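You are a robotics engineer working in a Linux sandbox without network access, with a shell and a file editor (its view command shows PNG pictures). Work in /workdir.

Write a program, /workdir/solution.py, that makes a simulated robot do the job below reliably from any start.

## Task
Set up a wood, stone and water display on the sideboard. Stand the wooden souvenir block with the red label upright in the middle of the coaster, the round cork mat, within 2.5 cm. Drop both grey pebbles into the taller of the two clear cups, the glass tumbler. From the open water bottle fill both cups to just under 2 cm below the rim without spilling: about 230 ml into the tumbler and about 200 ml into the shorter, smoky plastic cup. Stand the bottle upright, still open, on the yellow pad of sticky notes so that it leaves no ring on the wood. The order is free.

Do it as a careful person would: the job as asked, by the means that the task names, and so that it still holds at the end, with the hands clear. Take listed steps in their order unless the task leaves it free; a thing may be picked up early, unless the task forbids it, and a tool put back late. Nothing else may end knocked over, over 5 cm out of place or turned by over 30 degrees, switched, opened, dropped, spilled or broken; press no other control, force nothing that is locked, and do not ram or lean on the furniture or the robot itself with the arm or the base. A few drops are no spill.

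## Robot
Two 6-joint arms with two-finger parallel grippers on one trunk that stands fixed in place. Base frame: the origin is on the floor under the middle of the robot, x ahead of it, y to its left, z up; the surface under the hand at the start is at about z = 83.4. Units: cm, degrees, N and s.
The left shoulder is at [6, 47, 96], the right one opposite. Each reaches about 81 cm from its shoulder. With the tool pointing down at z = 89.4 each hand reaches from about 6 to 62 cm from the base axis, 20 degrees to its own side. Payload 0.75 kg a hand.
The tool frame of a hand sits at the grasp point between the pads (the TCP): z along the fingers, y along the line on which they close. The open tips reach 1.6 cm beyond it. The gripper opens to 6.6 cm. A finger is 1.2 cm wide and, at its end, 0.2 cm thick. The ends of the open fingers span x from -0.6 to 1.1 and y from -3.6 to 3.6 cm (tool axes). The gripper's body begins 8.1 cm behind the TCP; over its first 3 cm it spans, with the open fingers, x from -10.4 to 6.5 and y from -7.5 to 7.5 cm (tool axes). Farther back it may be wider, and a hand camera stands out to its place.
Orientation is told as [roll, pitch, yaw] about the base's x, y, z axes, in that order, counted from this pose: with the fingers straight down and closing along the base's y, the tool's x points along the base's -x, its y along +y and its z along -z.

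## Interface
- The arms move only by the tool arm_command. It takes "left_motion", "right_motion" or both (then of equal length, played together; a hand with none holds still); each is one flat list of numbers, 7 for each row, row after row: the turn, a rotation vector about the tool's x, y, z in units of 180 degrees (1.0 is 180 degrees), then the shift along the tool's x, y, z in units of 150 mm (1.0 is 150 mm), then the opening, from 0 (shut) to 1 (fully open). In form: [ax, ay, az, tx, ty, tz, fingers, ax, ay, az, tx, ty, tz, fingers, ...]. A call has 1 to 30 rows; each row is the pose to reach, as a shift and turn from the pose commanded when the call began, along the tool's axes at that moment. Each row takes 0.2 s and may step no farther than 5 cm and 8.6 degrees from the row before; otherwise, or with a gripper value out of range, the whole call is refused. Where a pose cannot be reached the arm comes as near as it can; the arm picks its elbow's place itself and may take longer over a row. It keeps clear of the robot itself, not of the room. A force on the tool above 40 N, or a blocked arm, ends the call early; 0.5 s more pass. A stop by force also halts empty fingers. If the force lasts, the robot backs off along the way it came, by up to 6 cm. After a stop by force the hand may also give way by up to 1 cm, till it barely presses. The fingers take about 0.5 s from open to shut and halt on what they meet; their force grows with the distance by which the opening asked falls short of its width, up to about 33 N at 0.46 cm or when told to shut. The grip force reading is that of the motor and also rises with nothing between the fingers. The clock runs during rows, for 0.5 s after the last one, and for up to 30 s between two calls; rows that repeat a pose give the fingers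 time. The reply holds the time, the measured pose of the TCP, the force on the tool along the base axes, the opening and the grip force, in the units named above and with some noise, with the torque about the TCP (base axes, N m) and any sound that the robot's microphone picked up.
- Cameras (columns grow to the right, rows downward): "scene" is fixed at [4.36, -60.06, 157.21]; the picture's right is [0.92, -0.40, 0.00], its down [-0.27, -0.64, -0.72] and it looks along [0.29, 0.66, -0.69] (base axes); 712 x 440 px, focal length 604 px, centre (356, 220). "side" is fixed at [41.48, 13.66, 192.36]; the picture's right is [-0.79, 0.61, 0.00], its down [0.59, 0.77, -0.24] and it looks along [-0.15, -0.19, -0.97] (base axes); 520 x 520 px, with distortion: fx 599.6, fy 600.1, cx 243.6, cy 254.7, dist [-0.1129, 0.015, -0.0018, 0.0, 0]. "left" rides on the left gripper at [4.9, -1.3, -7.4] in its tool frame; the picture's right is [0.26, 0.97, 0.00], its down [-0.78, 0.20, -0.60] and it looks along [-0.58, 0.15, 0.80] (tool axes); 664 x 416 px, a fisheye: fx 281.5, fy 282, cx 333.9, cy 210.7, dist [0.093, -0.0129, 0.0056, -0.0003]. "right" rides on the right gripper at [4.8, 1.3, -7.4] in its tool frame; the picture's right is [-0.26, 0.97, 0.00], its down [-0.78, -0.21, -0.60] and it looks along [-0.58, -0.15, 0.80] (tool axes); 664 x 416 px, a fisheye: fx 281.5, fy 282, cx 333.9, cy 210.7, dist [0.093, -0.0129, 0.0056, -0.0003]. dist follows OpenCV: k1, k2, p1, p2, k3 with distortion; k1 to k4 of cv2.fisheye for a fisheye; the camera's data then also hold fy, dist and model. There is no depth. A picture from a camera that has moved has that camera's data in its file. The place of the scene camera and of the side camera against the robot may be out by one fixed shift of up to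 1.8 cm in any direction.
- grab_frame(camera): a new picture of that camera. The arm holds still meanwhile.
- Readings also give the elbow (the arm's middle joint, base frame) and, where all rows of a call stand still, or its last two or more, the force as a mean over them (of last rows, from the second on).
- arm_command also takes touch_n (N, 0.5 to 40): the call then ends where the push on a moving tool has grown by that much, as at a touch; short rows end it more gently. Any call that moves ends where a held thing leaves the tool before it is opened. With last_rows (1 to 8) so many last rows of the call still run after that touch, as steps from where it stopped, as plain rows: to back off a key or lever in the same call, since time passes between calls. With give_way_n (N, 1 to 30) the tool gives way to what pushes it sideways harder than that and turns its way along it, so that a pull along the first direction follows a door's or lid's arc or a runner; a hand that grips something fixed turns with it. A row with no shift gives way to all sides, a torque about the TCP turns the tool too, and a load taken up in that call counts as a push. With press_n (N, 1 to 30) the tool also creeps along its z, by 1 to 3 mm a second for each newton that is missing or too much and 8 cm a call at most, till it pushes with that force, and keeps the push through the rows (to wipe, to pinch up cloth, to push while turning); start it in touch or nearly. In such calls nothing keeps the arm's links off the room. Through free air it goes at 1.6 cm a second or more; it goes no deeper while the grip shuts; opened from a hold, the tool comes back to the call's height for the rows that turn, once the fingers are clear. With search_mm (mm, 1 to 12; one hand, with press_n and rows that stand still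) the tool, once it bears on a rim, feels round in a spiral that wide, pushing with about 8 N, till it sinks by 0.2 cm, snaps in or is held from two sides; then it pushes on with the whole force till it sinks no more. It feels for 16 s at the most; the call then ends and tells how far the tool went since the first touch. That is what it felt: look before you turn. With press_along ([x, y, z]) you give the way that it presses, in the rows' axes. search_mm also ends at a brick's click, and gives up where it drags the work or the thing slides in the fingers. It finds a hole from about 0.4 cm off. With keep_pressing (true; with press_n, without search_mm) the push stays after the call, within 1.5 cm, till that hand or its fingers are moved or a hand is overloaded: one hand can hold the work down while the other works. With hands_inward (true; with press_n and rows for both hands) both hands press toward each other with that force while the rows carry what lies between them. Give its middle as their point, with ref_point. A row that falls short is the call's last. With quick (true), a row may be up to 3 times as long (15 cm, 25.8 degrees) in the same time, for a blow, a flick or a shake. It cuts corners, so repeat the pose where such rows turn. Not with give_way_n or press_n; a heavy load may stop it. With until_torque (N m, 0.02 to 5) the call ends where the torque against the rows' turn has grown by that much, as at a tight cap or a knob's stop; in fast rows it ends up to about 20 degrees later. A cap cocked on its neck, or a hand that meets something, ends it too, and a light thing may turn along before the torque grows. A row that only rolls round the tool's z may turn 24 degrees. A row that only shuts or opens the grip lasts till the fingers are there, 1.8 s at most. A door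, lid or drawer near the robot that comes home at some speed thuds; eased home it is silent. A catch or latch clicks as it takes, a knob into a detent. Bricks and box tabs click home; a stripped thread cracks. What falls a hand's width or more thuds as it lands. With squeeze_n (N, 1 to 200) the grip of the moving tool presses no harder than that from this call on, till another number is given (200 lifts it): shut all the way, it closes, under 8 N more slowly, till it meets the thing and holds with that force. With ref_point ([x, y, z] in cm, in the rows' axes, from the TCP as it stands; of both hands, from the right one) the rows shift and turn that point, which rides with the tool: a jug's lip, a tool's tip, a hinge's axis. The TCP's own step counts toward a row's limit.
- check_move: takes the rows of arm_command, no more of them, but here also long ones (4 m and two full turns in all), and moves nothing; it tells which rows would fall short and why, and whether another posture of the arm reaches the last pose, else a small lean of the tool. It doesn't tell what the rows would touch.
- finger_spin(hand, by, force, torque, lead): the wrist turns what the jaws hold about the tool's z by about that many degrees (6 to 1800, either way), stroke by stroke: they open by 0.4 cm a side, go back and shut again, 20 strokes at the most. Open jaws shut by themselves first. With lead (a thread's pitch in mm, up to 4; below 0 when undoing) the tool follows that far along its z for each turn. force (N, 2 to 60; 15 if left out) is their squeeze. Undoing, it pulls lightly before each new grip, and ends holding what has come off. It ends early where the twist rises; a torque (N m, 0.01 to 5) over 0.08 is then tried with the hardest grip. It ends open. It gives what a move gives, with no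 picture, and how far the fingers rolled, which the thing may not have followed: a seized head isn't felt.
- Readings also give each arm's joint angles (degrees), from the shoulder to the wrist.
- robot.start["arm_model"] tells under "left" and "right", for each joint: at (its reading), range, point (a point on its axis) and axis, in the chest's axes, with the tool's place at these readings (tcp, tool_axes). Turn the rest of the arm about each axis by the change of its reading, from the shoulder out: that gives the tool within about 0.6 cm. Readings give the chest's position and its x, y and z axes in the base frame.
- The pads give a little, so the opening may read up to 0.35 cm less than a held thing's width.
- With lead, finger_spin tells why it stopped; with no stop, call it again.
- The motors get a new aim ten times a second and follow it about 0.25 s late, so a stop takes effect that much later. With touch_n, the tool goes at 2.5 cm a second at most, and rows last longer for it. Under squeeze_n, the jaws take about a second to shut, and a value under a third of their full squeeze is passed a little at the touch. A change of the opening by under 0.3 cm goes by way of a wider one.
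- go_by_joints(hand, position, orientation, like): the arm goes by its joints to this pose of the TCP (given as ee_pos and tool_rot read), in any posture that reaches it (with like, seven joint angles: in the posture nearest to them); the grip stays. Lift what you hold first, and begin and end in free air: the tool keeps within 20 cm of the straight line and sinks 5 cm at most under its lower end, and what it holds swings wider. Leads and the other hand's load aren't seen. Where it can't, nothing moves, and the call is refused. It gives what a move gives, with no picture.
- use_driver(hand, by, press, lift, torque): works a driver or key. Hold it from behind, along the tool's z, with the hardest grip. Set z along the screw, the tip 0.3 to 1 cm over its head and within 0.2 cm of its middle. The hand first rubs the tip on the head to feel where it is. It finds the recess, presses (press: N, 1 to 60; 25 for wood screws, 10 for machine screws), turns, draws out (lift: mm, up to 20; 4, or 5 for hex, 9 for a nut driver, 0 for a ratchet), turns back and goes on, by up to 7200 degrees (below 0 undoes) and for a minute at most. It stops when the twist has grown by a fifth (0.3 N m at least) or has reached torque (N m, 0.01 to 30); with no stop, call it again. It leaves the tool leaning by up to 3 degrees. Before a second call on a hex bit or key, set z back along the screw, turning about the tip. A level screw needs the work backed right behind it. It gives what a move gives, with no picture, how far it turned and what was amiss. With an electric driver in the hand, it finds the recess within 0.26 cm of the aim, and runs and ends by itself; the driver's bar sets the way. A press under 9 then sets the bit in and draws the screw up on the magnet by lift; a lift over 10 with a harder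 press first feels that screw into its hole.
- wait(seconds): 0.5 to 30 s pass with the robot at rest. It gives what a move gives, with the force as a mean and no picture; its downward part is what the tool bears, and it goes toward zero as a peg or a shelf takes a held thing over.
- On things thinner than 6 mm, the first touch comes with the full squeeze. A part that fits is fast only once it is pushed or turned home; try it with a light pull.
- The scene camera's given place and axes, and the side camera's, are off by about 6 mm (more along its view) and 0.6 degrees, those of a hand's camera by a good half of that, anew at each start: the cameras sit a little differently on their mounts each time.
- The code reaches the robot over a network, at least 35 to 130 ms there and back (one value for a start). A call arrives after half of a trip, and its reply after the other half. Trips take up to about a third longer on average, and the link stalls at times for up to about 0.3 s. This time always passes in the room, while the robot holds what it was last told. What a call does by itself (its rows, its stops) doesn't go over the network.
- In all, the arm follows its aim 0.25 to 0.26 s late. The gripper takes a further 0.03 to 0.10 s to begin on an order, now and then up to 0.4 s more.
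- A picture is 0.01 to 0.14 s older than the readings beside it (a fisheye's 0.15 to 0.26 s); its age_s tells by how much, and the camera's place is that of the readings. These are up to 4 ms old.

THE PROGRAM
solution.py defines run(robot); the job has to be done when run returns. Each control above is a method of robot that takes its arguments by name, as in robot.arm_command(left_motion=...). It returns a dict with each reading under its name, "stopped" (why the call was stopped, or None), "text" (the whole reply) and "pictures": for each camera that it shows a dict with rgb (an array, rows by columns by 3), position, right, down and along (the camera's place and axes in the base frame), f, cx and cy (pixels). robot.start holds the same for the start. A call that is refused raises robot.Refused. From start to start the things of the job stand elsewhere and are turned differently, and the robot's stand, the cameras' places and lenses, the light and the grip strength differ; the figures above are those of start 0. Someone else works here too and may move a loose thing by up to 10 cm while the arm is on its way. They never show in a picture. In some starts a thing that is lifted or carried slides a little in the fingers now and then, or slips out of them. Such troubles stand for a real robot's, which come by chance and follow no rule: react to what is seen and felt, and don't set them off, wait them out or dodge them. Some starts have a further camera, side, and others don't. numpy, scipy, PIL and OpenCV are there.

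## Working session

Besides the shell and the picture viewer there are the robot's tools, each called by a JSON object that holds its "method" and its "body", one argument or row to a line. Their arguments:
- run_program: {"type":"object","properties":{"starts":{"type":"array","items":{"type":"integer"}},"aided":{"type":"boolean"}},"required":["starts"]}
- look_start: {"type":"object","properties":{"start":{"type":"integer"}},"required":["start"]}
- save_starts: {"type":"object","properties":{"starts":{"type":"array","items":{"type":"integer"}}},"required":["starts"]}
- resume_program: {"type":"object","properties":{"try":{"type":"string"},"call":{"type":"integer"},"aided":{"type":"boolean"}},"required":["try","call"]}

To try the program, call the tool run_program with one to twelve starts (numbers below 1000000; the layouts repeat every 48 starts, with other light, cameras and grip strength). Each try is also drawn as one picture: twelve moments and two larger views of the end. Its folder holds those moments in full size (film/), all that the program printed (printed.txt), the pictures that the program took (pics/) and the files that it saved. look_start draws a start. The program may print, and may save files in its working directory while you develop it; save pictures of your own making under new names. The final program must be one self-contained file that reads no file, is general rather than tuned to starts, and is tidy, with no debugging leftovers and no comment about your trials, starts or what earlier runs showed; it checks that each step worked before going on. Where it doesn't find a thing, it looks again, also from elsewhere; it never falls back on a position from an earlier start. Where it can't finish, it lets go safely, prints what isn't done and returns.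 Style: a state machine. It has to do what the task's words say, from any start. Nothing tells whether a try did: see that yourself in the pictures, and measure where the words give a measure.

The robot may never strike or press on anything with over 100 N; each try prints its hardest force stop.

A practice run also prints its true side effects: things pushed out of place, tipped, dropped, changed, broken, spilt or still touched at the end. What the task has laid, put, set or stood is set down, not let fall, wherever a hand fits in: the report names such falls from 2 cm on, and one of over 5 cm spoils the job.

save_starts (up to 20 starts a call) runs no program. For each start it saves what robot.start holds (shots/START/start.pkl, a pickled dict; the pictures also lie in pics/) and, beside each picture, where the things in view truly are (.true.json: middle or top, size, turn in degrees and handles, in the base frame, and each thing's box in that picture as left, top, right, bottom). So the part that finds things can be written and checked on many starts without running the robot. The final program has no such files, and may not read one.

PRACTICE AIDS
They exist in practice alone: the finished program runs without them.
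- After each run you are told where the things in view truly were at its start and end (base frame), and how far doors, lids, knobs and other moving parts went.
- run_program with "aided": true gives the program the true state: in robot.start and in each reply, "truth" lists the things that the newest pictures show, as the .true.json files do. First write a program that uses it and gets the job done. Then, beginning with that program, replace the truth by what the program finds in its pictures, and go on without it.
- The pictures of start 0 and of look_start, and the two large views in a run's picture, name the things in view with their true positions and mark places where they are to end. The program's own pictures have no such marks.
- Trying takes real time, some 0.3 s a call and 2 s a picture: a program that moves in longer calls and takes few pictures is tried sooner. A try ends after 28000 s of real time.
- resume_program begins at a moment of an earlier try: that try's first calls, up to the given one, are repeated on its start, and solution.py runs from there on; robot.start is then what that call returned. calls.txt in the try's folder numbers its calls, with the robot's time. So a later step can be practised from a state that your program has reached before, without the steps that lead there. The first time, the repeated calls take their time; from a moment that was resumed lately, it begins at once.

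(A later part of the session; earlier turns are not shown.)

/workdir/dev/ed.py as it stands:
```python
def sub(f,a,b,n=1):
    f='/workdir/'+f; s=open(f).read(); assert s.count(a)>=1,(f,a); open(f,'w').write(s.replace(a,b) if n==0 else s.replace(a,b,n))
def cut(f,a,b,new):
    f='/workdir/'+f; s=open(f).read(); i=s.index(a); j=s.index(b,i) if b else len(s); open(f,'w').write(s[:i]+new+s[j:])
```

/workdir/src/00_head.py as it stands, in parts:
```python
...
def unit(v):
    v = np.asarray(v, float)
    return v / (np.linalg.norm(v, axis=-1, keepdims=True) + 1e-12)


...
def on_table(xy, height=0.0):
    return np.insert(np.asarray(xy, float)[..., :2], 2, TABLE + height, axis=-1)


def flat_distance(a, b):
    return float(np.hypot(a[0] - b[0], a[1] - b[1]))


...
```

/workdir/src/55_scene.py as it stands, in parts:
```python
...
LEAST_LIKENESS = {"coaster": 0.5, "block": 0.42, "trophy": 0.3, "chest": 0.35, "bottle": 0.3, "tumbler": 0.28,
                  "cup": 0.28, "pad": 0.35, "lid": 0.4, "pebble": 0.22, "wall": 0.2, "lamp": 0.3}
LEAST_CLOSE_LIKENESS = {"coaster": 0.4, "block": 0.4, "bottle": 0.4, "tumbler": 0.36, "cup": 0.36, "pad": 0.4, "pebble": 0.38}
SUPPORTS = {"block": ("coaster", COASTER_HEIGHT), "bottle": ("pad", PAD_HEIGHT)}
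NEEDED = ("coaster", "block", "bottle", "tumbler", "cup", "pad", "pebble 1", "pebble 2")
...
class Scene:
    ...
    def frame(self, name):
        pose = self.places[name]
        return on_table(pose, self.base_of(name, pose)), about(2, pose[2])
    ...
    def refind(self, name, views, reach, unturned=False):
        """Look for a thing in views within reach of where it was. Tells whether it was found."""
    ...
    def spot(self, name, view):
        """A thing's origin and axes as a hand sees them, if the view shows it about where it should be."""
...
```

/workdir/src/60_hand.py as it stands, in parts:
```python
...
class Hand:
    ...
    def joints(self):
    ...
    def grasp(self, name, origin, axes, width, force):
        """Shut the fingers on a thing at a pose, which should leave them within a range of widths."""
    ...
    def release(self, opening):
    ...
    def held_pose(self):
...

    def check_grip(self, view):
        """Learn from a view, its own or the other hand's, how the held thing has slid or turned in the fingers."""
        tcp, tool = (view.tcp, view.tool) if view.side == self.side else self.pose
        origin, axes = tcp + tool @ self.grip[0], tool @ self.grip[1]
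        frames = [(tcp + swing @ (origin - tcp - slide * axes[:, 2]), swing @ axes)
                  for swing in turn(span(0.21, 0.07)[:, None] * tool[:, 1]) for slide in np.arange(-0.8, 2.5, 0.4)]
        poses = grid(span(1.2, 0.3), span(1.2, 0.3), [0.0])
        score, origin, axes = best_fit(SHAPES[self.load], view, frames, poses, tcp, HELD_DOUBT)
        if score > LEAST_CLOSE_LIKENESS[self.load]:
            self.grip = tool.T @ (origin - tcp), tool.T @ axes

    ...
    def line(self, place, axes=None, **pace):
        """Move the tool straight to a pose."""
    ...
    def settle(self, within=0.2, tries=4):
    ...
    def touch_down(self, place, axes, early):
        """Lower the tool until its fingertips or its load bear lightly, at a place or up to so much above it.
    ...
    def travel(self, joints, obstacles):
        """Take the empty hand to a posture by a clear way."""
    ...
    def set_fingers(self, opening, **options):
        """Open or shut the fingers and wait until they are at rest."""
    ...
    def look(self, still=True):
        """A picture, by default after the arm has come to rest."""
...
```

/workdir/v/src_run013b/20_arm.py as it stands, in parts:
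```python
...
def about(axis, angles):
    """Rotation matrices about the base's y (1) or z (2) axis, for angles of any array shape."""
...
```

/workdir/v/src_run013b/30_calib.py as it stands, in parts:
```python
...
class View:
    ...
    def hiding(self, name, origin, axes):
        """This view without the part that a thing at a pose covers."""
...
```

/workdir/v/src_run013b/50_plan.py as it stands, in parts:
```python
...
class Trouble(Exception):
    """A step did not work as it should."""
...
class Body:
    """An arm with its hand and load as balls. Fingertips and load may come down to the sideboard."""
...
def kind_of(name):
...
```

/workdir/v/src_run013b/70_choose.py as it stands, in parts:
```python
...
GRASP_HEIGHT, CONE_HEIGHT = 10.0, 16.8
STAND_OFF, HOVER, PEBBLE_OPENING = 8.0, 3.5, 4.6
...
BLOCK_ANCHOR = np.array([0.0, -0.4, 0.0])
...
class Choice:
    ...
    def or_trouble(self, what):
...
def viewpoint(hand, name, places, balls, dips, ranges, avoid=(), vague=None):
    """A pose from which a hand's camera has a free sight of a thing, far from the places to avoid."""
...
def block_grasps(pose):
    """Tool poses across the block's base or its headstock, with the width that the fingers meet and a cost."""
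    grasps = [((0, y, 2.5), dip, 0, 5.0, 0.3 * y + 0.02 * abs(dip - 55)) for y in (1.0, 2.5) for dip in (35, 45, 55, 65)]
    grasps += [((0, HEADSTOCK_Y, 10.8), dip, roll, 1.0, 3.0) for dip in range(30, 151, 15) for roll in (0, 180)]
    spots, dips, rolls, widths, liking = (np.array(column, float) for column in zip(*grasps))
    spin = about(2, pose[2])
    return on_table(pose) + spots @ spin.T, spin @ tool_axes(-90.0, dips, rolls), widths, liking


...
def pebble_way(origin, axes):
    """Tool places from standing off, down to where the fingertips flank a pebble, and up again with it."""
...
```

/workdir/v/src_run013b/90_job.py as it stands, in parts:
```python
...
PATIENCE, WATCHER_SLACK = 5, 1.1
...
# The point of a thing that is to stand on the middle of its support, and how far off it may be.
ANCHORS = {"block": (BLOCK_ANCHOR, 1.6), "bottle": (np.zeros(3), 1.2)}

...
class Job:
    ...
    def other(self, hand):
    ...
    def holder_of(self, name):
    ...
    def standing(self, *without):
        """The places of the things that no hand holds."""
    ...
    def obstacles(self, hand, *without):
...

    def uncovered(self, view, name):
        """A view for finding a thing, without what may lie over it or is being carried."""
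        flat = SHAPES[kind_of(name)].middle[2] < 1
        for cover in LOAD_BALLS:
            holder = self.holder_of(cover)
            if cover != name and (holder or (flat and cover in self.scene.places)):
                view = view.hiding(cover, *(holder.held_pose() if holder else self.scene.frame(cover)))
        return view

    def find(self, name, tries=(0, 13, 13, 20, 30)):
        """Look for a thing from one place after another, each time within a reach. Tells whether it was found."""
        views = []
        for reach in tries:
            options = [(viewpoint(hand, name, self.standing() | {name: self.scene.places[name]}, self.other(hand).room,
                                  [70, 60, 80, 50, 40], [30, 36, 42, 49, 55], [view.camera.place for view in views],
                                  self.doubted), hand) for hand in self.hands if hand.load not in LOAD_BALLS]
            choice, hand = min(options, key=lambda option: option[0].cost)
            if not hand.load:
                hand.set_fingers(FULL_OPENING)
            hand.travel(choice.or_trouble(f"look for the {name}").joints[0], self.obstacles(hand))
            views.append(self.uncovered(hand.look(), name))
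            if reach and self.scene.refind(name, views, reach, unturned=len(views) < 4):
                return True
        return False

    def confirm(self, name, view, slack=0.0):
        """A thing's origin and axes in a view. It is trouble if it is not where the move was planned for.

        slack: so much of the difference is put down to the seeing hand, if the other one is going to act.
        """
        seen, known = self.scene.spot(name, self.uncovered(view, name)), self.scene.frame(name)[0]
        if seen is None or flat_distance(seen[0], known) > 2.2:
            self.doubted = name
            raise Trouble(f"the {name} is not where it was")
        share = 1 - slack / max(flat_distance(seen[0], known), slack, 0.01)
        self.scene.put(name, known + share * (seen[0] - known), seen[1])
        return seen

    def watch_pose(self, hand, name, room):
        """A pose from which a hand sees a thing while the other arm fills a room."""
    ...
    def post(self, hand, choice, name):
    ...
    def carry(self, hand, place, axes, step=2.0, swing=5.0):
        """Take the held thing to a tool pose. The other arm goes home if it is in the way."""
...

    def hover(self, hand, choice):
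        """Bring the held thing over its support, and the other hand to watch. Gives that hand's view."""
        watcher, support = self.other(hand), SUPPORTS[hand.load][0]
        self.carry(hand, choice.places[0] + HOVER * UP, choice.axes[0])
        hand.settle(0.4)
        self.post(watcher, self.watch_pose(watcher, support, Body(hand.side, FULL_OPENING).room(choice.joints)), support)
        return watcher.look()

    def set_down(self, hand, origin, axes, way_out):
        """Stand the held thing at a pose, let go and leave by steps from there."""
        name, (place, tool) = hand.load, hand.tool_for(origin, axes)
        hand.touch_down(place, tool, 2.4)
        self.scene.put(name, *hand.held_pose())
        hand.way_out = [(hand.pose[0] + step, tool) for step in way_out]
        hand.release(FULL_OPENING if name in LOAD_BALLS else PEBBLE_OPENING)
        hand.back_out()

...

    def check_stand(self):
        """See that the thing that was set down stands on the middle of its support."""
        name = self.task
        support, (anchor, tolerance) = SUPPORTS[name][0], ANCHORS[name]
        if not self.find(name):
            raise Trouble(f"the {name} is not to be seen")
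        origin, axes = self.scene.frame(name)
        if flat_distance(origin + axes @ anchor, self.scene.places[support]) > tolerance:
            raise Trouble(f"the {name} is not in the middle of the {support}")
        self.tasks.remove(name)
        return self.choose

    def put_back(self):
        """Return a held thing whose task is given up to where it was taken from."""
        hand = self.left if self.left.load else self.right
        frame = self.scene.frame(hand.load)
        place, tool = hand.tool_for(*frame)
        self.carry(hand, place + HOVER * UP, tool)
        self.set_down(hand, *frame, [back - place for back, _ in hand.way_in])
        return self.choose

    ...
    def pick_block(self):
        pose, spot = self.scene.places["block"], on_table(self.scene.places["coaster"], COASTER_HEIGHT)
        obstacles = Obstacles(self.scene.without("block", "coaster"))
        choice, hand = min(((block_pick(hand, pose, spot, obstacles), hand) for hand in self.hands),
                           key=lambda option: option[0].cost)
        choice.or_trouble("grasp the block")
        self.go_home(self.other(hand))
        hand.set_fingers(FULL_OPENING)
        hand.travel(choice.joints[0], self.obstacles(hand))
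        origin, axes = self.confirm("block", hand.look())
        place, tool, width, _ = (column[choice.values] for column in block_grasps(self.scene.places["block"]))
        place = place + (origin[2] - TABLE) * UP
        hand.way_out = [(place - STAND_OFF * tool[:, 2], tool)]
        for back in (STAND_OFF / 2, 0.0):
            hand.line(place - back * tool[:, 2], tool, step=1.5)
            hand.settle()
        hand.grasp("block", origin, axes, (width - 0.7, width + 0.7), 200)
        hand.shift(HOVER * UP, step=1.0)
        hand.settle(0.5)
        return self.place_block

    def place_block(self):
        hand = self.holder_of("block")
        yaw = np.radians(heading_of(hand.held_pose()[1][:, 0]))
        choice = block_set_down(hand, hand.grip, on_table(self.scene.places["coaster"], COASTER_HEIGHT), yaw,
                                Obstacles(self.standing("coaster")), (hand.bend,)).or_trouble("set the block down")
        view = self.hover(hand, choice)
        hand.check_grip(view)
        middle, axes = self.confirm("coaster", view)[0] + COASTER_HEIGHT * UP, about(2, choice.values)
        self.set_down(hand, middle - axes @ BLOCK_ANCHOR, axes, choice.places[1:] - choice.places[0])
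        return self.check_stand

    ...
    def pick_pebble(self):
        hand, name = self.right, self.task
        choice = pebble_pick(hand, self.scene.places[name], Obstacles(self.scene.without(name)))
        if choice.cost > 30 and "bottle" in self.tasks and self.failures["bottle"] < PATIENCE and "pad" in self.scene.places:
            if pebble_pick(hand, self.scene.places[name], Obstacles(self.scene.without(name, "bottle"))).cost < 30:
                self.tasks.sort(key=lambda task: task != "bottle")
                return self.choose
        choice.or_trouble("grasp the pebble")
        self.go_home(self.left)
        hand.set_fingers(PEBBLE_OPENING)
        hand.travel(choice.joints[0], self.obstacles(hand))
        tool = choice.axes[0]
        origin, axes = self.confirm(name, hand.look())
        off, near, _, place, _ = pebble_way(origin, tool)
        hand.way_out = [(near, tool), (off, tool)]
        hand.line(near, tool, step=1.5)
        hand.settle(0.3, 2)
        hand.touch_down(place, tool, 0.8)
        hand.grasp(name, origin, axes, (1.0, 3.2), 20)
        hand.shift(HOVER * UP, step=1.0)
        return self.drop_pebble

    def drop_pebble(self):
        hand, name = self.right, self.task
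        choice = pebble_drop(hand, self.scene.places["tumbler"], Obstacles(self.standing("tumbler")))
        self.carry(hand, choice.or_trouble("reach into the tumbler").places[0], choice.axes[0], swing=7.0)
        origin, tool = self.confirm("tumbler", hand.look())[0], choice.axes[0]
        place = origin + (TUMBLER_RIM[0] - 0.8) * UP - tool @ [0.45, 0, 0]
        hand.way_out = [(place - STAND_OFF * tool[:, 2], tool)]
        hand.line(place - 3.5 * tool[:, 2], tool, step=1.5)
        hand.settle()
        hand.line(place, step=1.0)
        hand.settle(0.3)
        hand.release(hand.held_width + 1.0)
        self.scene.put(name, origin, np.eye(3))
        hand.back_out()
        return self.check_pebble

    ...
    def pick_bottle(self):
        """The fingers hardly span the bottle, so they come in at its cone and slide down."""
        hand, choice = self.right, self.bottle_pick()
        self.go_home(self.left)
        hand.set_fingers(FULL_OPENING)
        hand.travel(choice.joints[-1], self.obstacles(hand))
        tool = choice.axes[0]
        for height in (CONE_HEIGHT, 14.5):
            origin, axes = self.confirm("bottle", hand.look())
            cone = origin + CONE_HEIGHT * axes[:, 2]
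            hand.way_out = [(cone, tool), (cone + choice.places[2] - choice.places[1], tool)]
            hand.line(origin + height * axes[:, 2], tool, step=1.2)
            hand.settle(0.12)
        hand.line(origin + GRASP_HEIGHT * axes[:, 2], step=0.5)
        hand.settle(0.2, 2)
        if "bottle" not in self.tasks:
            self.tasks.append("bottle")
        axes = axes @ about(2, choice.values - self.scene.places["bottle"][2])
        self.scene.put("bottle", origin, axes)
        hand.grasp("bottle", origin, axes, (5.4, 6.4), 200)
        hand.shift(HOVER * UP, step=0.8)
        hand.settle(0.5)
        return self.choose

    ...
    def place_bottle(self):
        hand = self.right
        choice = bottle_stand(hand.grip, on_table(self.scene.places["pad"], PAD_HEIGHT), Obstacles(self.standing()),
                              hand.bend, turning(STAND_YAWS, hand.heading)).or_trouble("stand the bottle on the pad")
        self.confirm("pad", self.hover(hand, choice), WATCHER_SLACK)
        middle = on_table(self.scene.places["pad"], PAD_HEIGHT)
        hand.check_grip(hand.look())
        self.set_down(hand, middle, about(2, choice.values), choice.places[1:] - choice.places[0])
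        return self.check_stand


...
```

```bash
cd /workdir; grep -H "TRUTH MOVED" runs/*/dev.txt | cut -c1-170 | awk -F'TRUTH MOVED' '{print substr($1,6,28) $2}' | head -50; echo; for d in runs/01[123]_*; do echo "$(basename $d) $(grep -A3 'choice grasp the block' $d/dev.txt | grep -E 'choice|grasp ' | cut -c12-120 | tr '\n' ' ')"; done
```

```text
009_start101/dev.txt:124 165 pebble2.0 [39.4, -4.0, 98.5] -> [37.3, -1.3, 85.3] tilt 0
009_start101/dev.txt:152 196 pebble3.0 [38.9, -3.3, 98.9] -> [38.4, -3.2, 85.2] tilt 170
009_start2/dev.txt: 72  84.4 pebble2.0 [30.7, -15.9, 97.7] -> [28.3, -14.4, 85.5] tilt 114
009_start2/dev.txt:100 114.4 pebble3.0 [30.1, -15.7, 98.8] -> [30.2, -15.8, 85.3] tilt 0
010_start101/dev.txt: 65  90 wooden souvenir block [36.2, 27.9, 92.8] -> [35.7, 25.9, 90.3] tilt 0
010_start101/dev.txt: 65  90 coaster [36.8, 28.5, 83.7] -> [37.0, 28.1, 83.7] tilt 0
010_start101/dev.txt:139 193 pebble2.0 [39.2, -3.7, 98.4] -> [38.9, -1.0, 85.3] tilt 0
010_start101/dev.txt:166 223 pebble3.0 [38.5, -3.3, 98.9] -> [40.5, -3.3, 85.2] tilt 170
010_start101/dev.txt:320 377 water bottle [52.4, -19.6, 95.3] -> [53.6, -20.3, 95.1] tilt 0
010_start101/dev.txt:368 432 water bottle [52.5, -19.3, 95.2] -> [53.1, -19.6, 95.1] tilt 0
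010_start101/dev.txt:405 475 water bottle [52.6, -19.6, 97.8] -> [52.7, -19.4, 95.1] tilt 0
010_start101/dev.txt:461 541 water bottle [53.0, -20.5, 95.1] -> [52.2, -20.1, 95.1] tilt 0
010_start101/dev.txt:510 605 water bottle [53.2, -20.3, 95.2] -> [54.0, -20.6, 95.1] tilt 0
010_start2/dev.txt:104 125.8 pebble2.0 [30.4, -15.8, 97.7] -> [31.3, -13.7, 85.5] tilt 31
010_start2/dev.txt:130 158.6 pebble3.0 [30.5, -16.4, 98.7] -> [30.0, -15.4, 85.3] tilt 0
010_start2/dev.txt:298 318.1 water bottle [52.8, -34.7, 95.1] -> [53.0, -34.9, 95.1] tilt 0
013_start116/dev.txt: 72 140 wooden souvenir block [46.3, 21.7, 93.7] -> [46.1, 21.2, 90.3] tilt 0
013_start116/dev.txt:105 186 pebble2.0 [43.0, -12.0, 96.1] -> [42.7, -13.8, 85.3] tilt 0
013_start116/dev.txt:138 224 pebble3.0 [42.9, -11.9, 96.6] -> [44.6, -11.8, 85.2] tilt 170
013_start116/dev.txt:138 224 pebble2.0 [42.7, -13.8, 85.3] -> [42.3, -13.8, 85.3] tilt 0
013_start116/dev.txt:290 380 water bottle [65.7, -26.4, 97.8] -> [64.7, -26.6, 95.1] tilt 0
013_start117/dev.txt: 71 133 wooden souvenir block [35.2, 24.7, 94.3] -> [35.8, 24.2, 90.3] tilt 0
013_start117/dev.txt:104 177 pebble2.0 [29.9, -8.5, 98.5] -> [29.8, -8.1, 85.3] tilt 0
013_start117/dev.txt:134 212 pebble3.0 [29.8, -8.5, 97.8] -> [29.6, -10.2, 85.2] tilt 170
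013_start117/dev.txt:599 588 water bottle [48.2, -11.9, 98.8] -> [48.4, -11.8, 95.1] tilt 0
013_start118/dev.txt: 71 125 wooden souvenir block [32.1, 6.7, 93.0] -> [32.3, 8.0, 90.3] tilt 0
013_start118/dev.txt: 71 125 coaster [32.4, 9.2, 83.7] -> [32.5, 9.5, 83.7] tilt 0
013_start118/dev.txt:103 164 pebble2.0 [30.5, -18.8, 97.9] -> [30.2, -18.0, 85.3] tilt 0
013_start118/dev.txt:131 196 pebble3.0 [30.1, -17.7, 96.2] -> [31.9, -16.7, 85.3] tilt 0
013_start118/dev.txt:131 196 pebble2.0 [30.2, -18.0, 85.3] -> [30.2, -18.3, 85.3] tilt 0
013_start118/dev.txt:284 350 water bottle [51.8, -42.4, 97.7] -> [51.5, -42.1, 95.1] tilt 0
013_start119/dev.txt: 68 146 wooden souvenir block [36.0, 30.4, 94.0] -> [36.1, 30.1, 90.3] tilt 0
013_start119/dev.txt: 92 186 pebble2.0 [47.7, -24.9, 84.1] -> [53.0, -30.8, 84.1] tilt 0
013_start119/dev.txt:131 250 pebble2.0 [30.5, -9.7, 96.7] -> [29.1, -10.3, 85.3] tilt 166
013_start119/dev.txt:155 288 pebble3.0 [30.7, -9.7, 98.1] -> [32.4, -10.0, 85.7] tilt 79
013_start119/dev.txt:155 288 pebble2.0 [29.1, -10.3, 85.3] -> [28.6, -10.6, 85.3] tilt 166
013_start119/dev.txt:356 578 water bottle [43.1, -16.5, 98.4] -> [43.3, -16.4, 95.1] tilt 0
013_start120/dev.txt: 74 130 wooden souvenir block [36.9, 17.7, 93.7] -> [36.2, 18.1, 90.3] tilt 0
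013_start120/dev.txt:103 172 pebble2.0 [39.0, -16.6, 96.4] -> [39.5, -16.5, 85.3] tilt 0
013_start120/dev.txt:132 204 pebble3.0 [39.5, -16.5, 98.0] -> [39.8, -14.6, 85.3] tilt 0
013_start120/dev.txt:132 204 pebble2.0 [39.5, -16.5, 85.3] -> [39.7, -16.7, 85.3] tilt 0
013_start120/dev.txt:281 354 water bottle [59.6, -34.9, 97.9] -> [59.7, -35.2, 95.1] tilt 0
013_start121/dev.txt: 68 173 wooden souvenir block [30.4, 17.1, 94.5] -> [30.6, 16.2, 90.3] tilt 0
013_start121/dev.txt:104 232 pebble2.0 [39.3, -14.0, 96.7] -> [38.5, -12.9, 85.3] tilt 0
013_start121/dev.txt:142 290 pebble3.0 [38.5, -13.1, 98.0] -> [40.5, -12.8, 85.2] tilt 170
013_start121/dev.txt:142 290 pebble2.0 [38.5, -12.9, 85.3] -> [37.8, -12.5, 85.3] tilt 0
013_start121/dev.txt:288 476 water bottle [54.3, -21.6, 99.0] -> [53.6, -21.0, 95.1] tilt 0
013_start122/dev.txt: 74  98 wooden souvenir block [31.6, 14.1, 94.1] -> [31.0, 15.0, 90.3] tilt 0
013_start122/dev.txt:106 175 pebble3.0 [29.7, -19.3, 97.4] -> [29.0, -20.2, 85.3] tilt 0
013_start122/dev.txt:185 289 pebble3.0 [29.0, -20.2, 85.3] -> [28.7, -20.5, 85.3] tilt 0

011_start104   choice grasp the block cost 5.0 3 q [ 36.   3. 116.  27.  49. -70.]   grasp left err [ 0.06 -0.09 -0.09] 0.3deg F [-4.  5.  4.] w 4.93 
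011_start105   choice grasp the block cost 5.4 19 q [ 37.   8.  89.  13.  75. -58.]   grasp right err [-0.1   0.11 -0.3 ] 0.3deg F [-1. -1.  4.] w 1.48 
011_start106 
011_start107   choice grasp the block cost 2.9 2 q [ 32.  -3. 129.  45.  43. -88.]   grasp left err [ 0.07 -0.07 -0.12] 0.2deg F [-3.  5.  3.] w 4.93 
012_start108   choice grasp the block cost 5.6 23 q [ 26.   2. 111.  50.  56. -89.]   grasp right err [0.11 0.1  0.05] 0.4deg F [-10.  -7.   2.] w 0.94 
012_start109   choice grasp the block cost 6.6 21 q [ 34.  12.  89.  27.  64. -65.]   grasp right err [-0.02  0.17 -0.13] 0.4deg F [5. 3. 8.] w 0.97 
012_start110   choice grasp the block cost 5.5 21 q [ 29.   1. 103.  29.  63. -71.]   grasp right err [0.05 0.14 0.26] 0.4deg F [-1. -3.  7.] w 0.95 
012_start111   choice grasp the block cost 5.4 15 q [ 54.  34.  50.   9.  85. 144.]   grasp left err [-0.    0.01 -0.21] 0.1deg F [-1.  2.  4.] w 0.93 
012_start112   choice grasp the block cost 3.0 3 q [ 34.   0. 119.  27.  49. -72.]   grasp left err [-0.02  0.05 -0.05] 0.5deg F [1. 1. 6.] w 4.97 
012_start113   choice grasp the block cost 5.9 13 q [ 51.  30.  61.  20.  66. 137.]   grasp left err [-0.01 -0.33  0.05] 0.6deg F [-3.  1.  3.] w 0.91 
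012_start114   choice grasp the block cost 5.2 23 q [ 40.   7. 105.  48.  47. -77.]   grasp right err [ 0.02  0.24 -0.04] 0.4deg F [-4. -7.  2.] w 0.95 
012_start115   choice grasp the block cost 5.1 21 q [ 38.   8.  94.  26.  60. -59.]   grasp right err [-0.18 -0.05 -0.46] 0.8deg F [ 2.  0. -0.] w 1.50 
013_start116   choice grasp the block cost 9.0 13 q [ 37.  38.  47.  25.  78. 122.]   grasp left err [ 0.02 -0.13 -0.14] 0.2deg F [-18.  17.   0.] w 0.93 
013_start117   choice grasp the block cost 3.0 2 q [ 40.   7. 115.  42.  41. -79.]   grasp left err [ 0.06 -0.17  0.01] 0.2deg F [-10.  10.   2.] w 4.94 
013_start118   choice grasp the block cost 5.4 21 q [ 41.   9.  94.  26.  60. -59.]   grasp right err [ 0.19  0.05 -0.04] 0.5deg F [-5. -3.  1.] w 1.50 
013_start119   choice grasp the block cost 2.9 2 q [ 32.  -2. 127.  45.  44. -88.]   grasp left err [-0.03 -0.09 -0.07] 0.1deg F [-5.  5.  3.] w 4.92 
013_start120   choice grasp the block cost 5.6 23 q [ 38.  22.  83.  44.  53. -72.]   grasp right err [ 0.    0.1  -0.09] 0.2deg F [-12. -11.   0.] w 0.93 
013_start121   choice grasp the block cost 5.5 15 q [ 52.  33.  51.   9.  84. 142.]   grasp left err [ 0.05 -0.1  -0.04] 0.5deg F [-5.  6.  2.] w 0.97 
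013_start122   choice grasp the block cost 5.7 21 q [ 50.  10.  92.  24.  58. -52.]   grasp right err [ 0.05  0.16 -0.13] 0.2deg F [-0. -3.  2.] w 0.94 
013_start123   choice grasp the block cost 5.4 21 q [ 36.   7.  96.  28.  62. -64.]   grasp right err [-0.07  0.03 -0.02] 0.4deg F [-2. -1.  5.] w 0.92 
013_start124   choice grasp the block cost 4.8 2 q [ 44.  23.  91.  35.  45. -67.]   choice grasp the block cost 4.1 3 q [ 48.  28.  78.  20.  56. -50.]   grasp left err [-0.1  -0.19  0.22] 0.4deg F [-4.  4.  5.] w 4.94 
013_start125   choice grasp the block cost 5.4 21 q [ 52.   3. 101.  21.  53. -45.]   grasp right err [-0.1   0.04 -0.17] 0.4deg F [3. 2. 7.] w 0.92 
013_start126 
013_start127   choice grasp the block cost 5.5 15 q [ 52.  27.  60.   9.  81. 142.]   grasp left err [-0.01 -0.09 -0.16] 0.3deg F [-2.  4. -0.] w 0.93 
```

```bash
cd /workdir && for d in 011_start105 012_start115 013_start118; do echo "## $d"; sed -n '/== pick_block/,/== pick_pebble/p' runs/$d/dev.txt | cut -c1-190 | head -24; done; ls runs/013_start118/ runs/013_start118/film; cat dev/crop.py
```

```text
## 011_start105
 32  31.1 == pick_block block
 32  31.1    choice grasp the block cost 5.4 19 q [ 37.   8.  89.  13.  75. -58.]
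 35  52.1    spot block v12 right range 27 scores [0.61 0.61 0.42] at [ 37.68 -11.89  83.26] by [ 0.33  0.06 -0.14] yaw 0 tilt 0.6
 41  59.5    grasp right err [-0.1   0.11 -0.3 ] 0.3deg F [-1. -1.  4.] w 1.48
 44  63.4 == place_block block
 44  63.4    choice set the block down cost 2.0 -0.25 q [ 60.  40.  53.   4.  74. -16.]
 44  63.4    choice watch the coaster cost 1.0 [-52.5  52.   26. ] q [ 57. -16. 136.  -8.  23.  11.]
 50  74.2    held v13 [-0.02  0.09  0.17  0.16] change [0. 0. 0.] [0. 0. 0.] tilt 0.3 w 0.95
 50  74.2    spot coaster v13 left range 26 scores [0.59 0.6  0.37] at [34.29  8.09 83.56] by [-0.26  0.34  0.16] yaw -0 tilt 0.4
 61  83.8    touch_down right err [ 0.01 -0.03 -0.18] 0.2deg F [-11. -20.  -1.] w 0.96 above [ 0.01 -0.03  0.17]
 62  86.0    release right err [-0.02 -0.02 -0.38] 0.2deg F [ 8. 14.  4.] w 6.57
 63  88.5 == check_stand block
 63  88.5    choice look for the block cost 0.2 [82.5 70.  30. ] q [ 56.  18.  66.   9.  78. -27.]
 66  91.0    choice look for the block cost 0.3 [-60.  70.  30.] q [ 52. -11. 103.   3.  68.  -9.]
 69  93.5    refind block [14, 15]  0.62[34.6  8.9 -0.3] 0.61[34.5  8.9 -0.3]; 0.63[34.3  8.5 -0.3] 0.61[34.5  8.7 -0.3] 0.47[33.9  6.8 -0.3]; -> [34.31  8.47 -0.3 ] truth None
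 69  93.5 == pick_pebble pebble 1
## 012_start115
 33  32.3 == pick_block block
 33  32.3    choice grasp the block cost 5.1 21 q [ 38.   8.  94.  26.  60. -59.]
 36  55.3    spot block v12 right range 27 scores [0.62 0.63 0.39] at [37.78 -4.36 83.22] by [-0.07  0.34 -0.18] yaw 0 tilt 0.5
 45  65.5    grasp right err [-0.18 -0.05 -0.46] 0.8deg F [ 2.  0. -0.] w 1.50
 48  69.3 == place_block block
 48  69.3    choice set the block down cost 1.7 0.01 q [ 61.  33.  68.  18.  54. -37.]
 48  69.3    choice watch the coaster cost 0.9 [-97.5  52.   22. ] q [ 28.   0. 124.  47.  52. -98.]
 54  80.8    held v13 [0.05 0.12 0.41 0.36] change [-0.23 -0.9  -2.  ] [-1.9 -0.7  0.9] tilt 2.0 w 0.95
 54  80.8    spot coaster v13 left range 22 scores [0.57 0.57 0.11] at [30.68 10.85 83.51] by [-0.27  0.4   0.11] yaw -0 tilt 0.1
 66  92.1    touch_down right err [-0.16  0.22  0.04] 1.2deg F [-5. -8. -0.] w 0.95 above [-0.16  0.22  0.13]
 67  93.6    release right err [-0.16 -0.11 -0.47] 0.3deg F [-10. -16.  -3.] w 6.55
 68  96.0 == check_stand block
 68  96.0    choice look for the block cost 0.1 [90. 70. 30.] q [ 60.  23.  60.  10.  80. -30.]
 71  98.5    choice look for the block cost 0.2 [-105.   70.   30.] q [ 32.  -5.  98.  19.  82. -74.]
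 74 101.5    refind block [14, 15]  0.58[30.6 11.  -0. ] 0.58[30.7 11.4 -0. ]; 0.57[30.8 11.3 -0. ] 0.57[30.7 11.4 -0. ] 0.43[30.4  9.   0.1]; -> [30.61 11.05 -0.03] truth None
 74 101.5 == pick_pebble pebble 1
## 013_start118
 33  29.8 == pick_block block
 33  29.8    choice grasp the block cost 5.4 21 q [ 41.   9.  94.  26.  60. -59.]
 36  58.1    spot block v12 right range 27 scores [0.49 0.56 0.56] err [0.42 1.02 0.23] yaw -1 tilt 0.4
 46  97.7    grasp right err [ 0.19  0.05 -0.04] 0.5deg F [-5. -3.  1.] w 1.50
 48 100.6 == place_block block
 48 100.6    choice set the block down cost 2.0 -0.28 q [ 62.  30.  74.   8.  48. -16.]
 51 105.5    choice watch the coaster cost 1.2 [-22.5  52.   26. ] q [ 82.  -6. 126. -46.  48.  88.]
 54 110.0    held v13 [0.2  0.23 0.17 0.03] change [0. 0. 0.] [0. 0. 0.] tilt 0.1 w 0.93 true tilt 11 centre err [0.45 2.08 0.98]
 54 110.0    spot coaster v13 left range 26 scores [0.72 0.72 0.29] err [0.28 0.52 0.31] yaw 0 tilt 0.6
 66 119.4    touch_down right err [-0.09  0.11  0.07] 0.6deg F [ -7. -13.   2.] w 0.93 above [-0.09  0.11  0.37]
 67 120.7    release right err [-0.06 -0.09 -0.65] 0.6deg F [-2. -5.  4.] w 6.58
 68 123.1 == check_stand block
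 68 123.1    choice look for the block cost 0.1 [75. 70. 30.] q [ 63.  21.  63.   4.  77. -13.]
 71 125.0    TRUTH MOVED wooden souvenir block [32.1, 6.7, 93.0] -> [32.3, 8.0, 90.3] tilt 0
 71 125.0    TRUTH MOVED coaster [32.4, 9.2, 83.7] -> [32.5, 9.5, 83.7] tilt 0
 71 125.0    choice look for the block cost 0.8 [-22.5  60.   30. ] q [ 80. -13. 113. -28.  65.  66.]
 74 127.1    refind block [14, 15]  0.56[33.5  9.3 -0.4] 0.44[33.   8.1 -0.4]; 0.64[32.9  9.3 -0.3] 0.49[32.7  8.1 -0.2]; -> [32.92  9.26 -0.32] truth [32.55  8.87 84.  ]
 74 127.1 == pick_pebble pebble 1
runs/013_start118/:
calls.txt
dev.txt
film
film.png
log.pkl
pics
printed.txt
solution.py

runs/013_start118/film:
00_0s.png
01_17s.png
02_57s.png
03_101s.png
04_123s.png
05_148s.png
06_165s.png
07_194s.png
08_232s.png
09_272s.png
10_324s.png
11_363s.png
# crop.py COLS HALF K run:views:name ... ; crops round the true place, green = truth, red = result (no overlay with name ending in -)
exec(open('/workdir/dev/lib.py').read())
ims=[];lab=[]; H=int(sys.argv[2]); K=int(sys.argv[3])
for a in sys.argv[4:]:
    d,vs,n=a.split(':'); R=Run(d); bare=n.endswith('-'); n=n.rstrip('-').replace('_',' ')
    for i in map(int,vs.split(',')):
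        v=R.view(i); f=true_frame(v,n) or (on_table(v.rec['places'][n]),np.eye(3)); im=overlay(v,None if bare else n,f,k=K)
        for e in R.events:
            if not bare and e.get('view')==i and e['kind']=='spot' and e['result']: overlay(v,e['name'],e['result'],im,(0,0,255),K)
            if not bare and e.get('view')==i and e['kind']=='held': overlay(v,e['name'],e['frame'],im,(0,0,255),K)
        c=v.camera.pixels(f[0]+SHAPES[kind_of(n)].middle); ims.append(cv2.getRectSubPix(im,(2*H*K,2*H*K),tuple(map(float,(c+.5)*K)))[::-1,::-1].copy()); lab.append('%s v%d'%(R.name[-3:],i))
if os.path.exists('v/a.png'): os.remove('v/a.png')
mont(ims,int(sys.argv[1]),'v/a.png',lab)
```

```bash
cd /workdir && python dev/crop.py 3 75 4 013_start118:12,13,14:block- 013_start122:12,13:block- 013_start119:13:block- 2>&1 | tail -3
```

```text
(no output)
```

View /workdir/v/a.png

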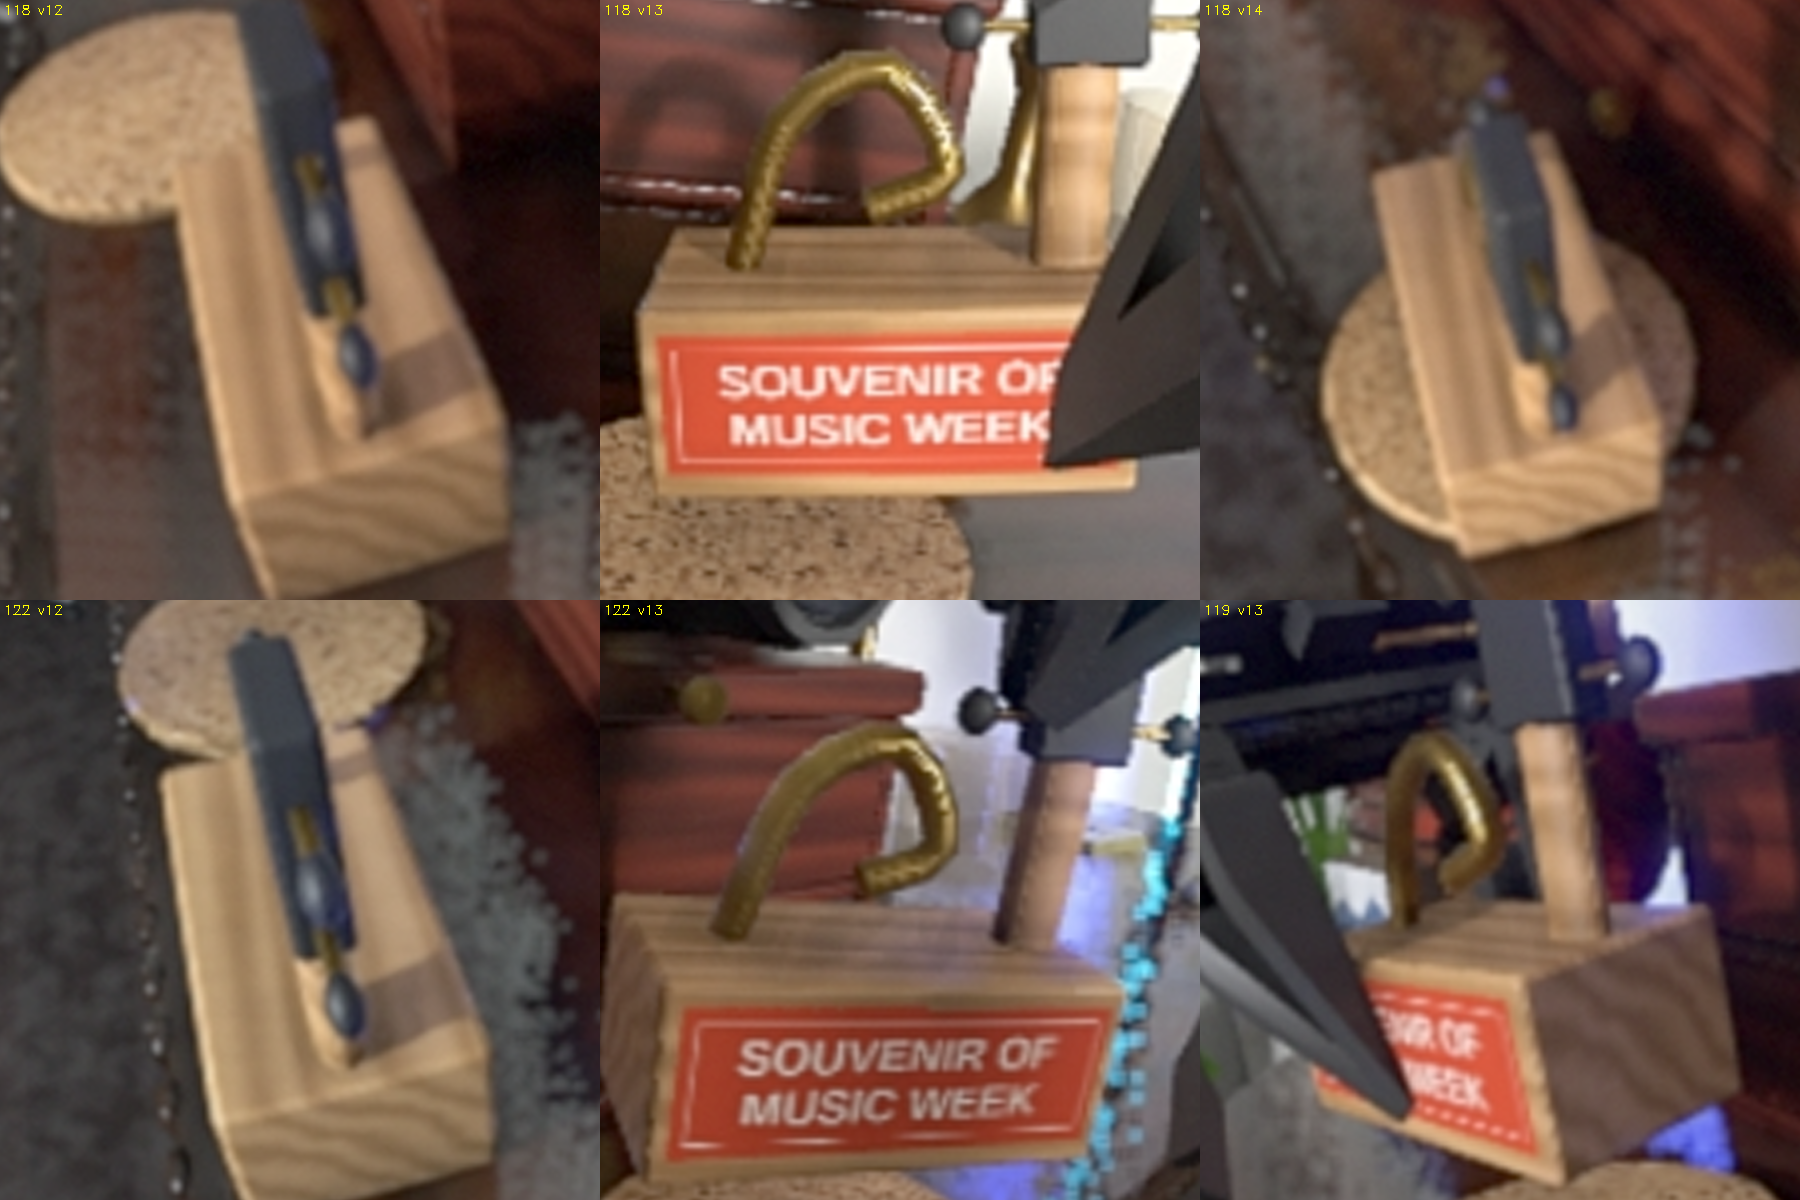

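```bash
cd /workdir && cp -r src v/src_1345 && python - <<'E'
exec(open('/workdir/dev/ed.py').read())
J='src/90_job.py'
sub('src/55_scene.py','"pebble": 0.22,','"pebble": 0.35,')
sub('src/55_scene.py','''LEAST_CLOSE_LIKENESS = {"coaster": 0.4, "block": 0.4, "bottle": 0.4, "tumbler": 0.36, "cup": 0.36, "pad": 0.4, "pebble": 0.38}''',
'''LEAST_CLOSE_LIKENESS = {"coaster": 0.4, "block": 0.4, "bottle": 0.4, "tumbler": 0.36, "cup": 0.36, "pad": 0.4,
                        "pebble": 0.38}''')
sub('src/70_choose.py','HEADSTOCK_Y, 10.8)','HEADSTOCK_Y, 11.0)')
# own-camera grip check
cut('src/60_hand.py','    def check_grip(self, view):','        origin, axes = tcp + tool @ self.grip[0]','''    def check_grip(self, view):
        """Learn from the hand's own view how the held thing has slid or turned in the fingers."""
        tcp, tool = view.tcp, view.tool
''')
cut(J,'    def uncovered(self, view, name):','    def find(','''    def uncovered(self, view, name):
        """A view for finding a thing, without what is being carried and, for a flat thing, what may stand over it."""
        flat = SHAPES[kind_of(name)].middle[2] < 1
        for cover in ("block", "bottle", "tumbler"):
            holder = self.holder_of(cover)
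            if cover != name and (holder or (flat and cover in self.scene.places)):
                view = view.hiding(cover, *(holder.held_pose() if holder else self.scene.frame(cover)))
        return view

''')
cut(J,'    def find(','    def confirm(','''    def find(self, name, tries=(0, 13, 13, 20, 30)):
        """Look for a thing from one place after another, each time within a reach. Gives the views, if it is found."""
        views, places = [], self.standing() | {name: self.scene.places[name]}
        for reach in tries:
            eyes = [view.camera.place for view in views]
            options = [(viewpoint(hand, name, places, self.other(hand).room, [70, 60, 80, 50, 40], [30, 36, 42, 49, 55],
                                  eyes, self.doubted), hand) for hand in self.hands if hand.load not in LOAD_BALLS]
            choice, hand = min(options, key=lambda option: option[0].cost)
            if not hand.load:
                hand.set_fingers(FULL_OPENING)
            hand.travel(choice.or_trouble(f"look for the {name}").joints[0], self.obstacles(hand))
            views.append(hand.look())
            if reach and self.scene.refind(name, [self.uncovered(view, name) for view in views], reach, len(views) < 4):
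                return views
        return None

''')
cut(J,'    def hover(','    def set_down(','''    def hover(self, hand, choice):
        """Bring the held thing over its support, and look at both. Gives the middle of the support's top."""
        watcher, (support, height) = self.other(hand), SUPPORTS[hand.load]
        self.carry(hand, choice.places[0] + HOVER * UP, choice.axes[0])
        hand.settle(0.4)
        hand.check_grip(hand.look())
        room = Body(hand.side, FULL_OPENING).room(choice.joints)
        self.post(watcher, self.watch_pose(watcher, support, room), support)
        self.confirm(support, watcher.look(), WATCHER_SLACK)
        return on_table(self.scene.places[support], height)

''')
cut(J,'        view = self.hover(hand, choice)','        self.set_down(hand, middle - axes','''        middle, axes = self.hover(hand, choice), about(2, choice.values)
''')
cut(J,'        self.confirm("pad", self.hover','        self.set_down(hand, middle, about','''        middle = self.hover(hand, choice)
''')
cut(J,'        origin, axes = self.confirm("block", hand.look())','        hand.grasp("block"','''        for back in (4.5, 0.0):
            origin, axes = self.confirm("block", hand.look())
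            place, tool, width, _ = (column[choice.values] for column in block_grasps(self.scene.places["block"]))
            place = place + (origin[2] - TABLE) * UP
            hand.way_out = [(place - STAND_OFF * tool[:, 2], tool)]
            hand.line(place - back * tool[:, 2], tool, step=1.5)
            hand.settle()
''')
cut(J,'        tool = choice.axes[0]\n        origin, axes = self.confirm(name, hand.look())','        hand.touch_down(place, tool, 0.8)','''        tool = choice.axes[0]
        for _ in range(2):
            origin, axes = self.confirm(name, hand.look())
            off, near, _, place, _ = pebble_way(origin, tool)
            hand.way_out = [(near, tool), (off, tool)]
            hand.line(near, tool, step=1.5)
            hand.settle(0.3, 2)
''')
cut(J,'        origin, tool = self.confirm("tumbler", hand.look())[0]','        hand.release(hand.held_width + 1.0)','''        tool = choice.axes[0]
        for back in (3.5, 0.0):
            origin = self.confirm("tumbler", hand.look())[0]
            place = origin + (TUMBLER_RIM[0] - 0.8) * UP - tool @ [0.45, 0, 0]
            hand.way_out = [(place - STAND_OFF * tool[:, 2], tool)]
            hand.line(place - back * tool[:, 2], tool, step=1.2)
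            hand.settle(0.3)
''')
cut(J,'        for height in (CONE_HEIGHT, 14.5):','        hand.line(origin + GRASP_HEIGHT','''        tool, outward = choice.axes[0], unit(choice.places[2] - choice.places[1])
        for back, height in ((4.5, CONE_HEIGHT), (0.0, CONE_HEIGHT), (0.0, 14.5)):
            origin, axes = self.confirm("bottle", hand.look())
            cone = origin + CONE_HEIGHT * axes[:, 2]
            hand.way_out = [(cone + back * outward, tool), (cone + STAND_OFF * outward, tool)]
            hand.line(origin + height * axes[:, 2] + back * outward, tool, step=1.2)
            hand.settle(0.4 if back else 0.12)
''')
sub(J,'''        tool = choice.axes[0]
        tool, outward''','''        tool, outward''')
cut(J,'    def check_stand(self):','    def put_back(','''    def check_stand(self):
        """See that the thing that was set down stands on the middle of its support."""
        name = self.task
        support, (anchor, tolerance) = SUPPORTS[name][0], ANCHORS[name]
        views = self.find(name)
        if not views:
            raise Trouble(f"the {name} is not to be seen")
        if not any(self.scene.spot(support, self.uncovered(view, support)) for view in views):
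            self.find(support, (0, 13))
        origin, axes = self.scene.frame(name)
        if flat_distance(origin + axes @ anchor, self.scene.places[support]) > tolerance:
            raise Trouble(f"the {name} is not in the middle of the {support}")
        self.tasks.remove(name)
        return self.choose

''')
sub(J,'(BLOCK_ANCHOR, 1.6)','(BLOCK_ANCHOR, 1.5)')
E
grep -n "def pick_bottle" -A28 src/90_job.py
```

```text
344:    def pick_bottle(self):
345-        """The fingers hardly span the bottle, so they come in at its cone and slide down."""
346-        hand, choice = self.right, self.bottle_pick()
347-        self.go_home(self.left)
348-        hand.set_fingers(FULL_OPENING)
349-        hand.travel(choice.joints[-1], self.obstacles(hand))
350-        tool, outward = choice.axes[0], unit(choice.places[2] - choice.places[1])
351-        for back, height in ((4.5, CONE_HEIGHT), (0.0, CONE_HEIGHT), (0.0, 14.5)):
352-            origin, axes = self.confirm("bottle", hand.look())
353-            cone = origin + CONE_HEIGHT * axes[:, 2]
354-            hand.way_out = [(cone + back * outward, tool), (cone + STAND_OFF * outward, tool)]
355-            hand.line(origin + height * axes[:, 2] + back * outward, tool, step=1.2)
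356-            hand.settle(0.4 if back else 0.12)
357-        hand.line(origin + GRASP_HEIGHT * axes[:, 2], step=0.5)
358-        hand.settle(0.2, 2)
359-        if "bottle" not in self.tasks:
360-            self.tasks.append("bottle")
361-        axes = axes @ about(2, choice.values - self.scene.places["bottle"][2])
362-        self.scene.put("bottle", origin, axes)
363-        hand.grasp("bottle", origin, axes, (5.4, 6.4), 200)
364-        hand.shift(HOVER * UP, step=0.8)
365-        hand.settle(0.5)
366-        return self.choose
367-
368-    def aim_bottle(self):
369-        """Bring the bottle's lip over a cup, from a side that leaves the other hand a good view of the level."""
370-        hand, name, others = self.right, self.task, self.standing()
371-        hand.check_grip(hand.look())
372-        options = []
```

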